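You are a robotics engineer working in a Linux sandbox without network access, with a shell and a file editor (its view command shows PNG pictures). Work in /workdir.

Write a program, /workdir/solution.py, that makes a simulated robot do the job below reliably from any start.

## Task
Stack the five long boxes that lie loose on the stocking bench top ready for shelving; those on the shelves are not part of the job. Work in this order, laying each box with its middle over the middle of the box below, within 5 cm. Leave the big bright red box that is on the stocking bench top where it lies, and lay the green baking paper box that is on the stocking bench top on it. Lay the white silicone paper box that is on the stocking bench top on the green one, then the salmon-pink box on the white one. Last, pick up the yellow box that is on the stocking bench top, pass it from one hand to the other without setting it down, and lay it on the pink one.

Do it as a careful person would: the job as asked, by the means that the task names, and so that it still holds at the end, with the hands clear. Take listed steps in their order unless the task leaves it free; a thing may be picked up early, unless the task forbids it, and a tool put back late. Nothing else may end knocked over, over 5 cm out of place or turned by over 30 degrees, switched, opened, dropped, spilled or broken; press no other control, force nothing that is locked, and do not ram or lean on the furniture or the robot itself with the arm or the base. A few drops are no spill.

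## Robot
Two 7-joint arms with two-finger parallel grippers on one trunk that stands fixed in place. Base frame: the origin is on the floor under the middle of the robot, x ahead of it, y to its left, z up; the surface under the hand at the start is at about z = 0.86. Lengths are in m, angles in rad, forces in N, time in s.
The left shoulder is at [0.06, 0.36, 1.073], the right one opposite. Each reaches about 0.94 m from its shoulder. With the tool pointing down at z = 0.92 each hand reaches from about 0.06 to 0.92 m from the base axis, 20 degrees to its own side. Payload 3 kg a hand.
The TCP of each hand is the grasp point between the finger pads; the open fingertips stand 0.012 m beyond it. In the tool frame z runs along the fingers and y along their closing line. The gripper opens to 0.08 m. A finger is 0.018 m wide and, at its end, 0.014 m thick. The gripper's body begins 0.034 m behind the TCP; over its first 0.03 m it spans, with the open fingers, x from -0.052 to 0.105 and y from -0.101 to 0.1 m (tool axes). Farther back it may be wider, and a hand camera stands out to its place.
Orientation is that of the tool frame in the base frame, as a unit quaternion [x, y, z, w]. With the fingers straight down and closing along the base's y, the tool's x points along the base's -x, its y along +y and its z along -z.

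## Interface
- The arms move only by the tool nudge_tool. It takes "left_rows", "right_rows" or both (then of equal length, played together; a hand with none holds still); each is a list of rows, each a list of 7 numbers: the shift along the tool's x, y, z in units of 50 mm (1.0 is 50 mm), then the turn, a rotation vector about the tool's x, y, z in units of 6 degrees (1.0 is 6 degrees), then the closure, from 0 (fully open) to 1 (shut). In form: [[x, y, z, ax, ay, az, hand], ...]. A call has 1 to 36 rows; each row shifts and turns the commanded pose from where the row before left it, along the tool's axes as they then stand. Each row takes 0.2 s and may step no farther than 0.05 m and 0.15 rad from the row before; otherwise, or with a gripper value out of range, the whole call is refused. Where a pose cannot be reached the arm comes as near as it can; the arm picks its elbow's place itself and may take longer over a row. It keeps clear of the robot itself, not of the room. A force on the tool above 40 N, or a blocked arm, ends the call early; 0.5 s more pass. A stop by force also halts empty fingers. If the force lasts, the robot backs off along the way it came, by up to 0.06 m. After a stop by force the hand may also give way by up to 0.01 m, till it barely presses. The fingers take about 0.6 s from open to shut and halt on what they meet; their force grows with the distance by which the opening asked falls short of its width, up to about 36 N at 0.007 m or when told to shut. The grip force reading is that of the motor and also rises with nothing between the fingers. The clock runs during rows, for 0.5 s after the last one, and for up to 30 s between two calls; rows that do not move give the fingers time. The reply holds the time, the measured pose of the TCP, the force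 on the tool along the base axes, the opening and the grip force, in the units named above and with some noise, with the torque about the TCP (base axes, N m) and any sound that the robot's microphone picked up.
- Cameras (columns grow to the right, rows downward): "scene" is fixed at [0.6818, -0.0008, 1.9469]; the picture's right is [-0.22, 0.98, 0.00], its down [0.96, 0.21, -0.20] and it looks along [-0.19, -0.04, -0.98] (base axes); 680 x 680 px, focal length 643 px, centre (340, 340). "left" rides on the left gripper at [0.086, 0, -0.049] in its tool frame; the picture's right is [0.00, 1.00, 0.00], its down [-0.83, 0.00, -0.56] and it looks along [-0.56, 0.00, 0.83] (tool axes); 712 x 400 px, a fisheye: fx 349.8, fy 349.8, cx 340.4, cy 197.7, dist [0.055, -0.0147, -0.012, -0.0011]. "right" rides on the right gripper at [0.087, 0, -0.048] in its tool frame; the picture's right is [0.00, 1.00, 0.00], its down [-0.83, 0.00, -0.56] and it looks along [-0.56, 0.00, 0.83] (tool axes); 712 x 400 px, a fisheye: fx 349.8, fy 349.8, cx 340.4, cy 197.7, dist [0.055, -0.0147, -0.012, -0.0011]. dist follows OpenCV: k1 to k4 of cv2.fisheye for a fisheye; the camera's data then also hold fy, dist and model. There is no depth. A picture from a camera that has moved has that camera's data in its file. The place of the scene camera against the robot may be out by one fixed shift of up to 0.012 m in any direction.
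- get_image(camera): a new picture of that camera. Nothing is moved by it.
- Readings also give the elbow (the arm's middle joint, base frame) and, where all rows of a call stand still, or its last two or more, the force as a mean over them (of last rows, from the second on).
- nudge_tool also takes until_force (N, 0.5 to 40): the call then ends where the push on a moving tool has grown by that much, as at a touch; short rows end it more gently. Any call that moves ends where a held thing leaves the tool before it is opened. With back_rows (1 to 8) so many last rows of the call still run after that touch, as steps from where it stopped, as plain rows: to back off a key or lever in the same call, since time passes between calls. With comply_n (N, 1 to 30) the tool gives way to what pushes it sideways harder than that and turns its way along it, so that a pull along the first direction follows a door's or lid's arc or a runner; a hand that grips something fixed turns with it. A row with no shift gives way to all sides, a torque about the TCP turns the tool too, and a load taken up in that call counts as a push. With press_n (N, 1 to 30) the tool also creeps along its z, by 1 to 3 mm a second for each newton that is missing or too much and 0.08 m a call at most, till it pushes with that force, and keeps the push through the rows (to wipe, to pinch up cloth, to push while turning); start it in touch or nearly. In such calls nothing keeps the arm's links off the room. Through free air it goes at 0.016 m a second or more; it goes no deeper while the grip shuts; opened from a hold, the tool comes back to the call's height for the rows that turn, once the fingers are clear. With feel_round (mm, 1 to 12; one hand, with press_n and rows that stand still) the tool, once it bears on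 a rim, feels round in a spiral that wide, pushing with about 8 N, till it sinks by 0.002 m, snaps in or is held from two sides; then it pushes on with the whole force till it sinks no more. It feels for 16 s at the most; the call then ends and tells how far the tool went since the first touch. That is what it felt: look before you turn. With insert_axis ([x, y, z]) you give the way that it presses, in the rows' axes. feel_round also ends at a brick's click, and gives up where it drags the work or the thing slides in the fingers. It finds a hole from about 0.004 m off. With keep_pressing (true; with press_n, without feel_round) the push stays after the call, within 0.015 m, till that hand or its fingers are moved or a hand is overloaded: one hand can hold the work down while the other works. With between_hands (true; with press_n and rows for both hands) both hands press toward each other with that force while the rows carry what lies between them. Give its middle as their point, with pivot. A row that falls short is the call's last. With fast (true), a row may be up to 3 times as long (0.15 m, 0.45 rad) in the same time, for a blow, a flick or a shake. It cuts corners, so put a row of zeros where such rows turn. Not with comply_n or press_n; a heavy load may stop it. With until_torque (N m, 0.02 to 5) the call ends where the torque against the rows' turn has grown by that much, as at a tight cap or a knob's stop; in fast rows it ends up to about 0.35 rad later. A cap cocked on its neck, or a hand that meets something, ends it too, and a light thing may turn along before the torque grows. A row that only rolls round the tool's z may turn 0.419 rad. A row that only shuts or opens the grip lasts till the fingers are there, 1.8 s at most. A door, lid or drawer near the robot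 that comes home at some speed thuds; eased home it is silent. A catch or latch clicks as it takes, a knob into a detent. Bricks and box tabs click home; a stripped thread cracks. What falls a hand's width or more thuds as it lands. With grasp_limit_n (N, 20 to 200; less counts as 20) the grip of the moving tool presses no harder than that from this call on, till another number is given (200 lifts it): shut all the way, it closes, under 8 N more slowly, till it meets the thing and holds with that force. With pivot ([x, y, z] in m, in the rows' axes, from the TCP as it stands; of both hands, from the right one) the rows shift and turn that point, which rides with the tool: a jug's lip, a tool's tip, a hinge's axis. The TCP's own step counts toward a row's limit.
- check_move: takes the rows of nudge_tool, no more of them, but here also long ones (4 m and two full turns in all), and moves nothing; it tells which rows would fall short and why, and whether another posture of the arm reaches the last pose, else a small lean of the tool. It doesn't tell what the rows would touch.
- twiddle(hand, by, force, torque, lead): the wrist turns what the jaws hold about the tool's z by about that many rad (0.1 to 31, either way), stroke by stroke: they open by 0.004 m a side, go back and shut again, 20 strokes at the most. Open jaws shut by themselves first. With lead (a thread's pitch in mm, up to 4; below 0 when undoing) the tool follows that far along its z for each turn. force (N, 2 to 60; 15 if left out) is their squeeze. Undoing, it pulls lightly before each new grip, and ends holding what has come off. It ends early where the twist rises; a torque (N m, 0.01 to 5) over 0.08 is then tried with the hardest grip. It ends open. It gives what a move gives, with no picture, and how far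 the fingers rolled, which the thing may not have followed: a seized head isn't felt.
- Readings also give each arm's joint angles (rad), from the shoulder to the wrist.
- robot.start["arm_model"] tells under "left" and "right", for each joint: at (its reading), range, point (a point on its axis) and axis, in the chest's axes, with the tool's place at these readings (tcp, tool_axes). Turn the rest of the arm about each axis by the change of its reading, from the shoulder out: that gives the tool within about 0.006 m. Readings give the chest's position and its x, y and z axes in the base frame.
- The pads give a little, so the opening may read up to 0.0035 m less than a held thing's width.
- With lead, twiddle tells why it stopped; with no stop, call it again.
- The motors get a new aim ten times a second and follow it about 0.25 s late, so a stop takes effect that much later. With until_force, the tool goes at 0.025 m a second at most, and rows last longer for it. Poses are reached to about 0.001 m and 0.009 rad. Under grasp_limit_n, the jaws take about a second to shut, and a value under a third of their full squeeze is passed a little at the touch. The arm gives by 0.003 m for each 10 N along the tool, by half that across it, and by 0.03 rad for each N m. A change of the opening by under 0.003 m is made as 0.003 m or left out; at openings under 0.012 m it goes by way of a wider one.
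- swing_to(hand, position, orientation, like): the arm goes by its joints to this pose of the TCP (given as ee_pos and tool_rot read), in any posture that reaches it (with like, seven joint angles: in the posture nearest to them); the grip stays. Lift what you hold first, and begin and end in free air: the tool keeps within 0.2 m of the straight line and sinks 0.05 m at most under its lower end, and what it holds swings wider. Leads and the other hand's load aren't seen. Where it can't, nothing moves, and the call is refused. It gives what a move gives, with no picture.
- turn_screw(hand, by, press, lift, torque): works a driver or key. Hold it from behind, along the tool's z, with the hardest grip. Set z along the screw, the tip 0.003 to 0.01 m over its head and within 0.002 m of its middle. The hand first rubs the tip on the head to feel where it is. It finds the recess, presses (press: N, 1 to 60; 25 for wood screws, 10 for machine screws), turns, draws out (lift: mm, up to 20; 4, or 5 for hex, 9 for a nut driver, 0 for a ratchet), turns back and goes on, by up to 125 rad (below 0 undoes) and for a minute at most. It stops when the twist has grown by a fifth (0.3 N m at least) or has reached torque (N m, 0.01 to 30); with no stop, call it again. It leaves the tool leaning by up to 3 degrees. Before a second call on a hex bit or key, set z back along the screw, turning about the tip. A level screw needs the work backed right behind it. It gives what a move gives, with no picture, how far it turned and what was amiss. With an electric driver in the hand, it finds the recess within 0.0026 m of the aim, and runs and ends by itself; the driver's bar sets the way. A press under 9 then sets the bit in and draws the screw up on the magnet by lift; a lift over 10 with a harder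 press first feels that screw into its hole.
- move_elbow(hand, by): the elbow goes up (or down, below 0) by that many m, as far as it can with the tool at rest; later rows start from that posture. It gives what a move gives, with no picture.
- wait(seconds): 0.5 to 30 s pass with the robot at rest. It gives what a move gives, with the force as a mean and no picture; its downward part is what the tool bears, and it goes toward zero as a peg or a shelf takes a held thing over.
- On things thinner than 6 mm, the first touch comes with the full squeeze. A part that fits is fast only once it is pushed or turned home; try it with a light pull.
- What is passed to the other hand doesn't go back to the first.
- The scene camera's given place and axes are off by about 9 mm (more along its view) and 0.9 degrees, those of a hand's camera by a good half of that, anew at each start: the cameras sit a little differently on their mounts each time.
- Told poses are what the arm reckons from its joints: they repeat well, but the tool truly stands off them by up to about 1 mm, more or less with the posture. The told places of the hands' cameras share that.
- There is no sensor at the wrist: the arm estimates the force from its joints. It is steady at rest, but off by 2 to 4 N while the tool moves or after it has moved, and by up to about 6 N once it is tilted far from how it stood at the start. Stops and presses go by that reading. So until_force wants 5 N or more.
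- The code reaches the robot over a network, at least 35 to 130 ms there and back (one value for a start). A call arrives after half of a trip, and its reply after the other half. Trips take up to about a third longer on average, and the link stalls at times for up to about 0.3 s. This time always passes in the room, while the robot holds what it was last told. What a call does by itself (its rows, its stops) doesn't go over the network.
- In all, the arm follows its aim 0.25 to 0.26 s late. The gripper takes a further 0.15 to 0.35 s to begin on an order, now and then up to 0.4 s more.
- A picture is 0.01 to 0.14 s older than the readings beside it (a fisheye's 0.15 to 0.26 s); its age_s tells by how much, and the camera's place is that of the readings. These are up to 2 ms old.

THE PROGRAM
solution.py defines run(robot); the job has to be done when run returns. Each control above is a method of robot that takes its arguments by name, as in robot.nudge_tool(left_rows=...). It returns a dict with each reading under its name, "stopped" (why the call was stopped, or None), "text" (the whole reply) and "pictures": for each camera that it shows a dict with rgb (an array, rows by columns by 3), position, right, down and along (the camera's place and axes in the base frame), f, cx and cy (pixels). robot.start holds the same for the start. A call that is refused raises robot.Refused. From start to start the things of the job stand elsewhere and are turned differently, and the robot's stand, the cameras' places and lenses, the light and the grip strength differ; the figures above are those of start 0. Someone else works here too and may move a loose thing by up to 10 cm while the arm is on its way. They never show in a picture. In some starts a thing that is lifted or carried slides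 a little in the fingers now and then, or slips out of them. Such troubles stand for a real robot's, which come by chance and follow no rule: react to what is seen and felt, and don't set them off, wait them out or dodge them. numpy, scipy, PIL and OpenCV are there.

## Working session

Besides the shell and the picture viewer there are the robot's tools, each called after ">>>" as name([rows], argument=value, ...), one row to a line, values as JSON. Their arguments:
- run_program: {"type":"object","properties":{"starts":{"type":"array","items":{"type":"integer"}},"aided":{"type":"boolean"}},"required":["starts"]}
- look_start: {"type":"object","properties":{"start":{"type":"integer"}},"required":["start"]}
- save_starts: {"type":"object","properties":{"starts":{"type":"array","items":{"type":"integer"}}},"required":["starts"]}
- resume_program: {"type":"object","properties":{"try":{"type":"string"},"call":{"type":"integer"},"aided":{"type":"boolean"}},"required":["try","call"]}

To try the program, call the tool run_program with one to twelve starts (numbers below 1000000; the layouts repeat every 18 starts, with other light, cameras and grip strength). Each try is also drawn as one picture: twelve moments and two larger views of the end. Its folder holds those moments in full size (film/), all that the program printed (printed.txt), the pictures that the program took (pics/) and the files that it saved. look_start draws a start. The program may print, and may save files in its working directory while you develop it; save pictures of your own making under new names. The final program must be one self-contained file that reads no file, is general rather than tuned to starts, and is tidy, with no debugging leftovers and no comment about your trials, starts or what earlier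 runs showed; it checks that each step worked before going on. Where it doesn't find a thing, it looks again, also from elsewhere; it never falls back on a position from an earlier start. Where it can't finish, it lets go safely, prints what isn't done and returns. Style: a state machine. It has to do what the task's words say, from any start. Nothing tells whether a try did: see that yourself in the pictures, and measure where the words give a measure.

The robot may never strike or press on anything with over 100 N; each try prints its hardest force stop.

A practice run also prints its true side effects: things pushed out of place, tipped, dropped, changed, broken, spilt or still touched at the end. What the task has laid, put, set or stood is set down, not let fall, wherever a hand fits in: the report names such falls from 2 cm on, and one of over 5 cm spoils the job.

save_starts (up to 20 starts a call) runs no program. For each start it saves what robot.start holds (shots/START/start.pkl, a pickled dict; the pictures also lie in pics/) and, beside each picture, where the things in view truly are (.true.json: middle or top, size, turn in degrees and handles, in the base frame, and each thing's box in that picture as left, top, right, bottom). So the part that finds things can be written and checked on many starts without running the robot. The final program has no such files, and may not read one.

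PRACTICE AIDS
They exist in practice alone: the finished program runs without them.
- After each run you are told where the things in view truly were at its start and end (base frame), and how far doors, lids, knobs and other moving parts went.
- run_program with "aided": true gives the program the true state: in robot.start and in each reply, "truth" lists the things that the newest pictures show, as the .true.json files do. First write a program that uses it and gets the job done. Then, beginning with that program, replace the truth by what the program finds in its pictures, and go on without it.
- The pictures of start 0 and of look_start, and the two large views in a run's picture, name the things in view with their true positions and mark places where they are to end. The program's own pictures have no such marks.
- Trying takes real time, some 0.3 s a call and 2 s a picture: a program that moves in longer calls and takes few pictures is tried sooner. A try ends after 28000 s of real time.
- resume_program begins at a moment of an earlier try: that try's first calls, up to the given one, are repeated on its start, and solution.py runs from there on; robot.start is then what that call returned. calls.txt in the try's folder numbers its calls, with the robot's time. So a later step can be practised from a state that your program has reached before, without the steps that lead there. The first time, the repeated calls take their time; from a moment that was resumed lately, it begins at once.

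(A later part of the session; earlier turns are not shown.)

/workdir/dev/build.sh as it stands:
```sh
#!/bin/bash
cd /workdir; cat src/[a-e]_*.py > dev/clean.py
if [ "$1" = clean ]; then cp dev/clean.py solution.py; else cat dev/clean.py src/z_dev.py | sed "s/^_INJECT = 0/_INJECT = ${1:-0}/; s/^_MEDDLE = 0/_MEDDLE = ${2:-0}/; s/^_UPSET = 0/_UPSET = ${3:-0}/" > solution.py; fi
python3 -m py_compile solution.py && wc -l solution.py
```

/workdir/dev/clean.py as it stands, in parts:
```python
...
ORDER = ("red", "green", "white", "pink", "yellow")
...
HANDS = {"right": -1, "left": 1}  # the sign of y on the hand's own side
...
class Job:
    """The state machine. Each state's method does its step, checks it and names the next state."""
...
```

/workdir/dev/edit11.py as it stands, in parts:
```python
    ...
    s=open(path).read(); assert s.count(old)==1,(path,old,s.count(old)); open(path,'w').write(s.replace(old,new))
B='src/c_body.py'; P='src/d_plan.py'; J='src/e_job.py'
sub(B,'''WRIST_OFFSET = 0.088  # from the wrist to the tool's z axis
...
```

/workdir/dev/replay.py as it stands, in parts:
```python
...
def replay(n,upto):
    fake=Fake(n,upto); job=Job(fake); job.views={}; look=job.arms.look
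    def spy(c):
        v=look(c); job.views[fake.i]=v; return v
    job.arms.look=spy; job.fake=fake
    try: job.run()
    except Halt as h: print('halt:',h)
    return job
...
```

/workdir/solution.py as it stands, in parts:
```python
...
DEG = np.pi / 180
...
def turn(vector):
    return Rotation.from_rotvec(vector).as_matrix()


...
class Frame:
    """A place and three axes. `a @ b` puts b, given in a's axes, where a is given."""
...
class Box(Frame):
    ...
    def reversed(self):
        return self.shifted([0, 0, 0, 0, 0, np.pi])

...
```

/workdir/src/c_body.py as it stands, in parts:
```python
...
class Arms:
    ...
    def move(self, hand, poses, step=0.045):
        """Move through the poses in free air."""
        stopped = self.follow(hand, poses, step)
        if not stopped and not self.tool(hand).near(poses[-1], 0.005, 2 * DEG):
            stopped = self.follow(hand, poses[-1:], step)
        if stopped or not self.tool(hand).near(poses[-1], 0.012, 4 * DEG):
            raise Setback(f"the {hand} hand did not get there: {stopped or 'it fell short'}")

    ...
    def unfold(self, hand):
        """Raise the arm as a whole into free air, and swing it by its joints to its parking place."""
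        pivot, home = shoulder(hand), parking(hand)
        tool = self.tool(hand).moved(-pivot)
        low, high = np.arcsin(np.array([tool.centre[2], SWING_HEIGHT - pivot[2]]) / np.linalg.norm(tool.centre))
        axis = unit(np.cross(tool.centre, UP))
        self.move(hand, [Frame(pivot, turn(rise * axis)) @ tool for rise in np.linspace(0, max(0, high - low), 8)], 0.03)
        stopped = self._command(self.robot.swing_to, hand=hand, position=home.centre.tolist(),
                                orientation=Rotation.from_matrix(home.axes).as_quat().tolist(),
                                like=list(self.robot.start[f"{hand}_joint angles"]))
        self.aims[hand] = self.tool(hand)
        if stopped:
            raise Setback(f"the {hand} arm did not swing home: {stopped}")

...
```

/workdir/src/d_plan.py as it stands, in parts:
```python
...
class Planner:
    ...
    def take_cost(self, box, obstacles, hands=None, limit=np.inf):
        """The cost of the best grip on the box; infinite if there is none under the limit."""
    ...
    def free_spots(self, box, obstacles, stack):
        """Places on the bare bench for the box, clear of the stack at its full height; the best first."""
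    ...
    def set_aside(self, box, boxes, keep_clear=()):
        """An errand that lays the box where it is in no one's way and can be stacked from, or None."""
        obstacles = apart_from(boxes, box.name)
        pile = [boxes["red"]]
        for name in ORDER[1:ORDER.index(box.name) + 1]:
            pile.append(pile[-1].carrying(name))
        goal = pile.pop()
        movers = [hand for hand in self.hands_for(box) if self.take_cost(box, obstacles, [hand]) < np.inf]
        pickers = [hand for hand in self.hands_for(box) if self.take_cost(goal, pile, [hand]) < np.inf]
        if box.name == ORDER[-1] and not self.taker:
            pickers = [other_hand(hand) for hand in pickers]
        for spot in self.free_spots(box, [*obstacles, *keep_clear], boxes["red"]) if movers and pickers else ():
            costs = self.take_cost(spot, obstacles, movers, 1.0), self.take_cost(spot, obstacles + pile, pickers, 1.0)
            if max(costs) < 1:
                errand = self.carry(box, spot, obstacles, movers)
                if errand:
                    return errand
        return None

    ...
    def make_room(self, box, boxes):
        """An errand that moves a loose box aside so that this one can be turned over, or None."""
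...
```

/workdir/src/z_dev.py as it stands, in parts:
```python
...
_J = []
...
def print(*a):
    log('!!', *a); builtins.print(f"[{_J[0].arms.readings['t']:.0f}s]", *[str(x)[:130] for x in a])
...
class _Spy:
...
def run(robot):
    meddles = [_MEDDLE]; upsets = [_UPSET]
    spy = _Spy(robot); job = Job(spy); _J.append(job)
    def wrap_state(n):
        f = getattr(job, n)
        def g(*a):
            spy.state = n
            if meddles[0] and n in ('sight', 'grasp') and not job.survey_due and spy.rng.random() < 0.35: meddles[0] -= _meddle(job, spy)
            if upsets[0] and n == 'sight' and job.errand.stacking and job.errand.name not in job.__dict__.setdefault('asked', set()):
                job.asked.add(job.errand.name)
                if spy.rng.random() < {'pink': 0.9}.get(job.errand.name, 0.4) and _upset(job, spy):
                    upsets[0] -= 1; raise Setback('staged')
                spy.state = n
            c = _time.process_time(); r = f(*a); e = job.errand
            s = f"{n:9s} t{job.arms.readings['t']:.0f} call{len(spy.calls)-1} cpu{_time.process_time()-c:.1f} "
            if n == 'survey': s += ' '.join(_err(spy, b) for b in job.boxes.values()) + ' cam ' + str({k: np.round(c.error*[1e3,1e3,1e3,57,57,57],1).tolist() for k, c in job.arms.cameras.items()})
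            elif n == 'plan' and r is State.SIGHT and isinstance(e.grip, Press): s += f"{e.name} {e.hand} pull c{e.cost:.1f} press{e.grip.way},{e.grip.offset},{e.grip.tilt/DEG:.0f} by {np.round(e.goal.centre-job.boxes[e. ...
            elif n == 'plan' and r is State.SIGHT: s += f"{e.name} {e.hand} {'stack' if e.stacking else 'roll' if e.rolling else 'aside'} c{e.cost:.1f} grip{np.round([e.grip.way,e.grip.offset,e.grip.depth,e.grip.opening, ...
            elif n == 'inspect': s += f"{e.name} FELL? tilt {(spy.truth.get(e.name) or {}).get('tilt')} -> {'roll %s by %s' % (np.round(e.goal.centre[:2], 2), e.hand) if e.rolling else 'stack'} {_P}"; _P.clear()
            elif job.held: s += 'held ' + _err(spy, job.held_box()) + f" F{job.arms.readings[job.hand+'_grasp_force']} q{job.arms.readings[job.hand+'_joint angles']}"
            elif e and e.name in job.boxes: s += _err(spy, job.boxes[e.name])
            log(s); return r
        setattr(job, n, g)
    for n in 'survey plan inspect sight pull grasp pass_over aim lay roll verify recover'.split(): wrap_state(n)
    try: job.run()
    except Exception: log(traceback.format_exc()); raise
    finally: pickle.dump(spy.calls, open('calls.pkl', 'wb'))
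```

```bash
cd /workdir && python3 dev/t_plan.py > dev/c1.txt 2>&1; cat > dev/edit12.py <<'EOF'
import re
def sub(f,a,b):
    s=open(f).read(); assert s.count(a)==1,(f,a,s.count(a)); open(f,'w').write(s.replace(a,b))
sub('src/d_plan.py','''        for spot in self.free_spots(box, [*obstacles, *keep_clear], boxes["red"]) if movers and pickers else ():
            costs = self.take_cost(spot, obstacles, movers, 1.0), self.take_cost(spot, obstacles + pile, pickers, 1.0)
            if max(costs) < 1:
                errand''','''        spots = self.free_spots(box, [*obstacles, *keep_clear], boxes["red"]) if movers and pickers else ()
        for limit, spot in product((1.0, 2.5), spots):
            if (self.take_cost(spot, obstacles, movers, limit) < limit
                    and self.take_cost(spot, obstacles + pile, pickers, limit) < limit):
                errand''')
sub('src/c_body.py','''        self.move(hand, [Frame(pivot, turn(rise * axis)) @ tool for rise in np.linspace(0, max(0, high - low), 8)], 0.03)
''','''        rises = np.linspace(0, max(0, high - low), 8)
        self.move(hand, [Frame(pivot, turn(rise * axis)) @ tool for rise in rises], 0.03)
''')
EOF
python3 dev/edit12.py && dev/build.sh clean && awk 'length>120{print FILENAME": "FNR": "length}' solution.py; python3 dev/t_plan.py > dev/c2.txt 2>&1; diff <(sed 's/ [0-9.]*s$//' dev/c1.txt) <(sed 's/ [0-9.]*s$//' dev/c2.txt) && echo same; cat dev/c2.txt | cut -c1-200
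cat > dev/t_r9c.py <<'EOF'
import sys,time; sys.path.insert(0,'dev')
from replay import *
job=replay('65:2007',31)
P=job.planner; boxes=job.boxes; box=boxes['green']
for bx in (box,box.reversed()):
    t=time.time(); e=P.make_room(bx,boxes); print(e and (e.name,e.hand,np.round(e.goal.centre,2),round(e.goal.yaw/DEG),e.cost),time.time()-t)
EOF
python3 dev/t_r9c.py
```

```text
1940 solution.py
same
0  wR>(0.82,-0.36,-90)[0.038,0.015,0.080,0,0]c5.9 gRc0.1 wRc1.1 pL>(0.64,0.16,-105)c0.3 pRc0.7 yL@(0.53,0.00)c3.4 1.5s
1  gR[0,0.015,0.080,0,0]c1.2 wRc0.6 pL>(0.70,0.08,-90)[0,0.019,0.080,0,0]c0.6 pR[0.02,0.023,0.080,0,0]c0.8 yL@(0.50,0.08)c4.2 0.8s
2  gR[0,0.019,0.080,0,0]c3.2 wRc1.4 pL[0.02,0.023,0.080,0,0]c1.4 yL@(0.50,0.24)c4.0 0.7s
3  wR>(0.82,-0.42,-90)[0,0.015,0.080,0,0]c3.1 gRc0.3 wRc1.0 pL>(0.50,-0.18,-90)c0.0 pRc0.0 yL@(0.53,0.00)c3.4 1.5s
4  gRc0.4 wR[0.02,0.023,0.080,0,0]c2.8 pRc0.5 yL@(0.50,0.00)c3.3 0.3s
5  gR[-0.02,0.023,0.080,0,0]c1.1 wRc0.6 pRc0.8 yL@(0.44,0.04)c3.7 0.2s
6  gRc0.0 wRc0.8 pR[0,0.023,0.080,0,11]c3.4 yL@(0.47,0.00)c3.3 0.1s
7  wR>(0.72,-0.38,90)[0.02,0.015,0.080,0,0]c3.8 gRc0.8 wRc0.9 pRc0.2 yL@(0.38,0.00)c4.2 1.1s
8  gLc0.2 wR[0,0.023,0.080,0,-5]c2.8 pLc0.9 yL@(0.53,0.16)c3.6 0.2s
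9  gR[0,0.019,0.080,0,0]c1.5 wRc0.4 pR[0,0.023,0.080,0,11]c3.8 yL@(0.53,0.16)c3.3 0.3s
10  gL[0,0.015,0.080,0,0]c1.3 wRc0.5 pLc0.0 yR@(0.53,0.32)c3.7 0.2s
11  gRc0.1 wRc0.7 pLc0.0 yR@(0.38,0.00)c3.4 0.1s
12  gR[0,0.015,0.080,0,0]c1.3 wRc1.0 pRc0.0 yL@(0.38,0.00)c3.6 0.2s
13  gR[0,0.015,0.080,0,0]c1.4 wRc0.8 pL[0.03,0.023,0.080,0,0]c1.4 yL@(0.47,0.00)c3.3 0.2s
14  gRc0.1 wR[0,0.023,0.080,0,5]c2.5 pL>(0.56,0.00,-90)c0.7 pRc0.3 yL@(0.59,0.08)c3.3 0.6s
15  wR>(0.56,0.06,90)[0,0.015,0.080,0,5]c4.0 gRc0.1 wR[0,0.019,0.080,0,0]c0.8 pR[0.03,0.023,0.080,0,0]c1.8 yL@(0.50,0.00)c3.3 0.8s
16  gR[0,0.019,0.080,0,0]c1.6 wR[-0.02,0.023,0.080,0,0]c1.4 pLc0.1 yL@(0.44,0.32)c3.6 0.2s
17  gRc0.3 wRc1.8 pL[0.038,0.018,0.080,8,0]c3.0 yL@(0.44,0.16)c3.4 0.3s
Setback in aim: the right hand did not get there: stopped in row 10 (right hand): the held thing left the tool; the commanded pose is now the measured one
halt: limit
('pink', 'right', array([ 0.84, -0.24,  0.89]), -90, np.float64(4.66990465280995)) 3.5581119060516357
('pink', 'right', array([ 0.84, -0.24,  0.89]), -90, np.float64(4.66990465280995)) 3.391981840133667
```

```bash
cd /workdir && python3 - <<'EOF'
s=open('src/z_dev.py').read()
s=s.replace("    spy = _Spy(robot); job = Job(spy); _J.append(job)\n","    spy = _Spy(robot); job = Job(spy); _J.append(job)\n    if _UPSET < 0: upsets = [0]; job.fallen = set(ORDER[1:])\n")
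open('src/z_dev.py','w').write(s)
EOF
dev/build.sh 0 0 -1; ls runs | tail -5
```

```text
2074 solution.py
065_start2015
065_start2017
065_start2023
065_start2028
065_start2033
```

>>> resume_program(try="065_start2007", call=19, aided=true)

```text
start 2007: the program crashed; ended at 35 s after 0 calls; force stops 0; side effects: none; picture: runs/066_start2007/film.png
truly, at the start (base frame, m): baking paper box middle [0.434, -0.414, 0.889], turned 84.0 degrees; zip bag box middle [0.551, -0.31, 0.891], turned -94.0 degrees; silicone paper box middle [0.736, -0.342, 0.885], turned -92.0 degrees; kitchen foil box middle [0.755, 0.08, 0.888], turned -90.0 degrees; cling film box middle [0.504, 0.144, 0.885], turned -82.0 degrees; front carton flap middle [0.894, 0.055, 1.007], turned to 128.0 degrees (shut 0.0, open 150.0); delivery note middle [0.71, 0.27, 0.86], turned -94.0 degrees; rubber stamp middle [0.83, 0.265, 0.899], turned -82.0 degrees; handle bag roll middle [0.979, 0.057, 0.935], turned -90.0 degrees
truly, at the end (base frame, m): baking paper box middle [0.619, -0.371, 0.889], turned 86.0 degrees; zip bag box middle [0.55, -0.31, 0.891], turned -94.0 degrees; silicone paper box middle [0.736, -0.342, 0.885], turned -92.0 degrees; kitchen foil box middle [0.755, 0.08, 0.888], turned -90.0 degrees; cling film box middle [0.504, 0.144, 0.885], turned -82.0 degrees; sponge middle [0.52, 0.55, 0.876]; ink pad middle [0.52, 0.4, 0.868], turned -90.0 degrees
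truly, parts that move: front carton flap turns from 0 (shut) to 150 (open) degrees: 128 at the start, 128 to 128 on the way, 128 at the end; right cupboard door turns from 0 (shut) to 105 (open) degrees: 0 at the start, 0 to 0 on the way, 0 at the end; right carton flap turns from 0 (shut) to 150 (open) degrees: 112 at the start, 112 to 112 on the way, 112 at the end
Traceback (most recent call last):
  File "solution.py", line 2049, in run
    spy = _Spy(robot); job = Job(spy); _J.append(job)
                             ~~~^^^^^
  File "solution.py", line 1405, in __init__
    self.first_views = [self.arms.view(hand, robot.start) for hand in HANDS]
                        ~~~~~~~~~~~~~~^^^^^^^^^^^^^^^^^^^
  File "solution.py", line 774, in view
    return View(self.cameras[camera], reply["pictures"][camera], self._balls(camera))
                                      ~~~~~~~~~~~~~~~~~^^^^^^^^
KeyError: 'right'
```

>>> resume_program(try="065_start2007", call=18, aided=true)

```text
start 2007: the program crashed; ended at 35 s after 0 calls; force stops 0; side effects: none; picture: runs/067_start2007/film.png
truly, at the start (base frame, m): baking paper box middle [0.434, -0.414, 0.889], turned 84.0 degrees; zip bag box middle [0.551, -0.31, 0.891], turned -94.0 degrees; silicone paper box middle [0.736, -0.342, 0.885], turned -92.0 degrees; kitchen foil box middle [0.755, 0.08, 0.888], turned -90.0 degrees; cling film box middle [0.504, 0.144, 0.885], turned -82.0 degrees; front carton flap middle [0.894, 0.055, 1.007], turned to 128.0 degrees (shut 0.0, open 150.0); delivery note middle [0.71, 0.27, 0.86], turned -94.0 degrees; rubber stamp middle [0.83, 0.265, 0.899], turned -82.0 degrees; handle bag roll middle [0.979, 0.057, 0.935], turned -90.0 degrees
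truly, at the end (base frame, m): baking paper box middle [0.619, -0.371, 0.889], turned 86.0 degrees; zip bag box middle [0.55, -0.31, 0.891], turned -94.0 degrees; silicone paper box middle [0.736, -0.342, 0.885], turned -92.0 degrees; kitchen foil box middle [0.755, 0.08, 0.888], turned -90.0 degrees; cling film box middle [0.504, 0.144, 0.885], turned -82.0 degrees; sponge middle [0.52, 0.55, 0.876]; ink pad middle [0.52, 0.4, 0.868], turned -90.0 degrees
truly, parts that move: front carton flap turns from 0 (shut) to 150 (open) degrees: 128 at the start, 128 to 128 on the way, 128 at the end; right cupboard door turns from 0 (shut) to 105 (open) degrees: 0 at the start, 0 to 0 on the way, 0 at the end; right carton flap turns from 0 (shut) to 150 (open) degrees: 112 at the start, 112 to 112 on the way, 112 at the end
Traceback (most recent call last):
  File "solution.py", line 2049, in run
    spy = _Spy(robot); job = Job(spy); _J.append(job)
  File "solution.py", line 1964, in __init__
    s.rng = np.random.default_rng(int(np.asarray(robot.start['pictures']['scene']['rgb']).sum())); s.budget = _INJECT; s.state = ''
                                                 ~~~~~~~~~~~~~~~~~~~~~~~^^^^^^^^^
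KeyError: 'scene'
```

```bash
cd /workdir && python3 - <<'EOF'
s=open('src/z_dev.py').read()
s=s.replace("    meddles = [_MEDDLE]; upsets = [_UPSET]\n","    meddles = [_MEDDLE]; upsets = [_UPSET]\n    for c in ('scene', *HANDS):\n        if c not in robot.start.setdefault('pictures', {}): robot.start['pictures'][c] = robot.get_image(camera=c)['pictures'][c]\n")
open('src/z_dev.py','w').write(s)
EOF
dev/build.sh 0 0 -1
```

```text
2076 solution.py
```

>>> resume_program(try="065_start2007", call=18, aided=true)

```text
start 2007: the program ran to its end; ended at 419 s after 217 calls; force stops 0; side effects: none; picture: runs/068_start2007/film.png
truly, at the start (base frame, m): baking paper box middle [0.434, -0.414, 0.889], turned 84.0 degrees; zip bag box middle [0.551, -0.31, 0.891], turned -94.0 degrees; silicone paper box middle [0.736, -0.342, 0.885], turned -92.0 degrees; kitchen foil box middle [0.755, 0.08, 0.888], turned -90.0 degrees; cling film box middle [0.504, 0.144, 0.885], turned -82.0 degrees; front carton flap middle [0.894, 0.055, 1.007], turned to 128.0 degrees (shut 0.0, open 150.0); delivery note middle [0.71, 0.27, 0.86], turned -94.0 degrees; rubber stamp middle [0.83, 0.265, 0.899], turned -82.0 degrees; handle bag roll middle [0.979, 0.057, 0.935], turned -90.0 degrees
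truly, at the end (base frame, m): baking paper box middle [0.55, -0.311, 0.95], turned 86.0 degrees; zip bag box middle [0.55, -0.31, 0.891], turned -94.0 degrees; silicone paper box middle [0.55, -0.311, 1.004], turned -94.0 degrees; kitchen foil box middle [0.551, -0.31, 1.057], turned -94.0 degrees; cling film box middle [0.552, -0.312, 1.109], turned -93.0 degrees; sponge middle [0.52, 0.55, 0.876]; ink pad middle [0.52, 0.4, 0.868], turned -90.0 degrees
truly, parts that move: front carton flap turns from 0 (shut) to 150 (open) degrees: 128 at the start, 128 to 128.1 on the way, 128.1 at the end; right carton flap turns from 0 (shut) to 150 (open) degrees: 112 at the start, 112 to 112 on the way, 112 at the end; left carton flap turns from 0 (shut) to 150 (open) degrees: 108 at the start, 108 to 108 on the way, 108 at the end; clear key slides from 0 (shut) to 4 (open) mm: -0 at the start, -0 to -0 on the way, -0 at the end; back carton flap turns from 0 (shut) to 150 (open) degrees: 102 at the start, 102 to 102 on the way, 102 at the end; top bench drawer slides from 0 (shut) to 400 (open) mm: 0 at the start, 0 to 0 on the way, 0 at the end; print key slides from 0 (shut) to 4 (open) mm: -0 at the start, -0 to -0 on the way, -0 at the end; kitchen scale tare button slides from 0 (shut) to 2 (open) mm: -0 at the start, -0 to -0 on the way, -0 at the end
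[108s] Setback in grasp: the pink box sat badly in the fingers
[419s] The five boxes are stacked.
```

```bash
cd /workdir && python3 dev/sum.py 68 | grep -v "^ *$" | cut -c1-260
```

```text
068_start2007 gR~c3.4_press-1,0,0_by_[_0.02_-0.____0.__] 
      MOVED green call 8 t 53.4 [0.619, -0.371, 0.889] 86.0 -> [0.633, -0.375, 0.889] 86.0 tilt 90 L [0.3697, 0.5805, 1.1998] R [0.6271, -0.375, 0.9308]
      gR~c3.0_press-1,0,0_by_[0.01_0.02_0.__] 
      MOVED green call 17 t 69.4 [0.633, -0.375, 0.889] 86.0 -> [0.644, -0.361, 0.889] 86.0 tilt 90 L [0.3698, 0.5804, 1.1998] R [0.637, -0.36, 0.9307]
      gR[0,.019,.08,0,0] 
      inspect   t82 call25 cpu3.8 pink FELL? tilt 0 -> stack [(1, 0.18), (0, -0.0)]
      !! Setback in grasp: the pink box sat badly in the fingers
      gR[0,.019,.08,0,0] 
      inspect   t124 call47 cpu4.0 pink FELL? tilt 0 -> stack [(1, 0.15), (0, 0.03)]
      gR[0,.019,.08,0,0] 
      inspect   t166 call68 cpu0.5 green FELL? tilt 90 -> roll [0.73 0.05] by right [(1, 0.19), (0, 0.02)]
      gR 
      inspect   t222 call96 cpu0.5 green FELL? tilt 0 -> stack [(1, 0.03), (0, -0.0), (-1, 0.03), (0, -0.0)]
      wR 
      inspect   t266 call123 cpu0.2 white FELL? tilt 0 -> stack [(1, -0.04), (0, -0.0), (-1, -0.01), (0, -0.0)]
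      pR 
      inspect   t306 call150 cpu0.2 pink FELL? tilt 0 -> stack [(1, -0.01), (0, 0.01), (-1, 0.0), (0, -0.01)]
      yL[.047,.018,.08,14.0,0] 
      inspect   t355 call178 cpu0.2 yellow FELL? tilt 0 -> stack [(1, 0.03), (0, 0.02), (-1, -0.02), (0, -0.01)]
      err survey:5/4/1/0.6 sight:4/2/1/0.6 verify:2/2/1/0.4 grasp:1/1/2/0.7 aim:1/1/2/0.2 pass_over:4/1/2/0.8
```

View /workdir/runs/068_start2007/film.png

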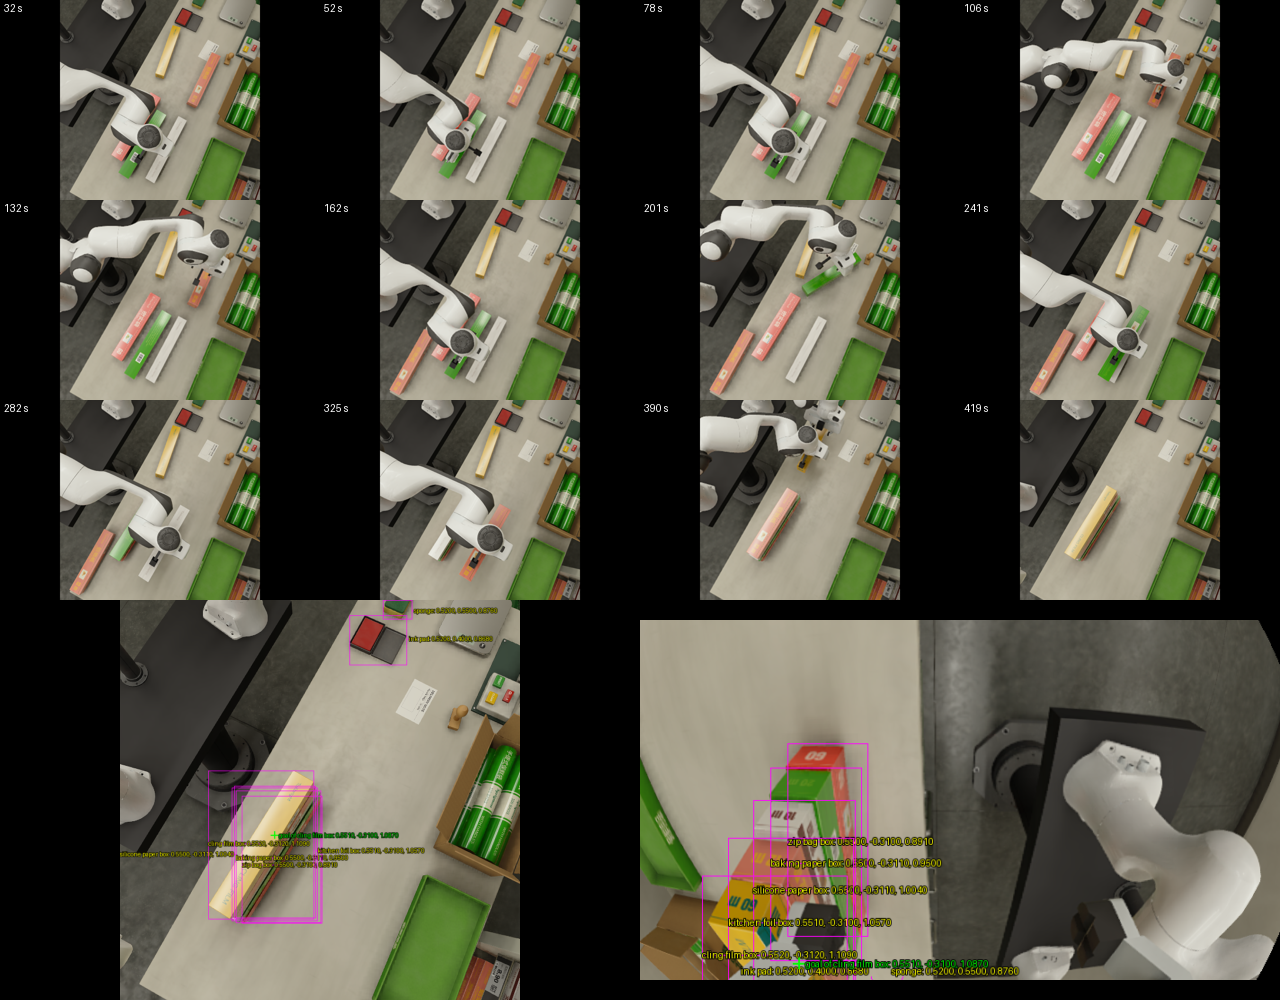

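```bash
cd /workdir && dev/build.sh clean && python3 - <<'EOF'
import ast,re,collections
src=open('solution.py').read(); t=ast.parse(src)
words=collections.Counter(re.findall(r'[A-Za-z_]\w*',src))
defs=set()
for n in ast.walk(t):
    if isinstance(n,(ast.FunctionDef,ast.ClassDef)): defs.add(n.name)
    if isinstance(n,ast.Name) and isinstance(n.ctx,ast.Store): defs.add(n.id)
    if isinstance(n,ast.Attribute) and isinstance(n.ctx,ast.Store): defs.add(n.attr)
    if isinstance(n,(ast.Import,ast.ImportFrom)): defs.update(a.asname or a.name for a in n.names)
print('used once:',sorted(d for d in defs if words[d]<2))
for f in ast.walk(t):
    if isinstance(f,ast.FunctionDef):
        st={n.id for n in ast.walk(f) if isinstance(n,ast.Name) and isinstance(n.ctx,ast.Store)}|{a.arg for a in f.args.args}
        ld={n.id for n in ast.walk(f) if isinstance(n,ast.Name) and isinstance(n.ctx,ast.Load)}
        u=st-ld-{'_','self'}
        if u: print(f.name,u)
EOF
grep -n -i -E "open\(|truth|debug|trial|pickle|start [0-9]|TODO" solution.py; awk 'length>120' solution.py; cp solution.py dev/solution_v4.py; rm -rf src_v4; cp -r src src_v4; md5sum solution.py
```

```text
1940 solution.py
used once: ['__matmul__']
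9969d136a04412081e5df9812a4fb33a  solution.py
```

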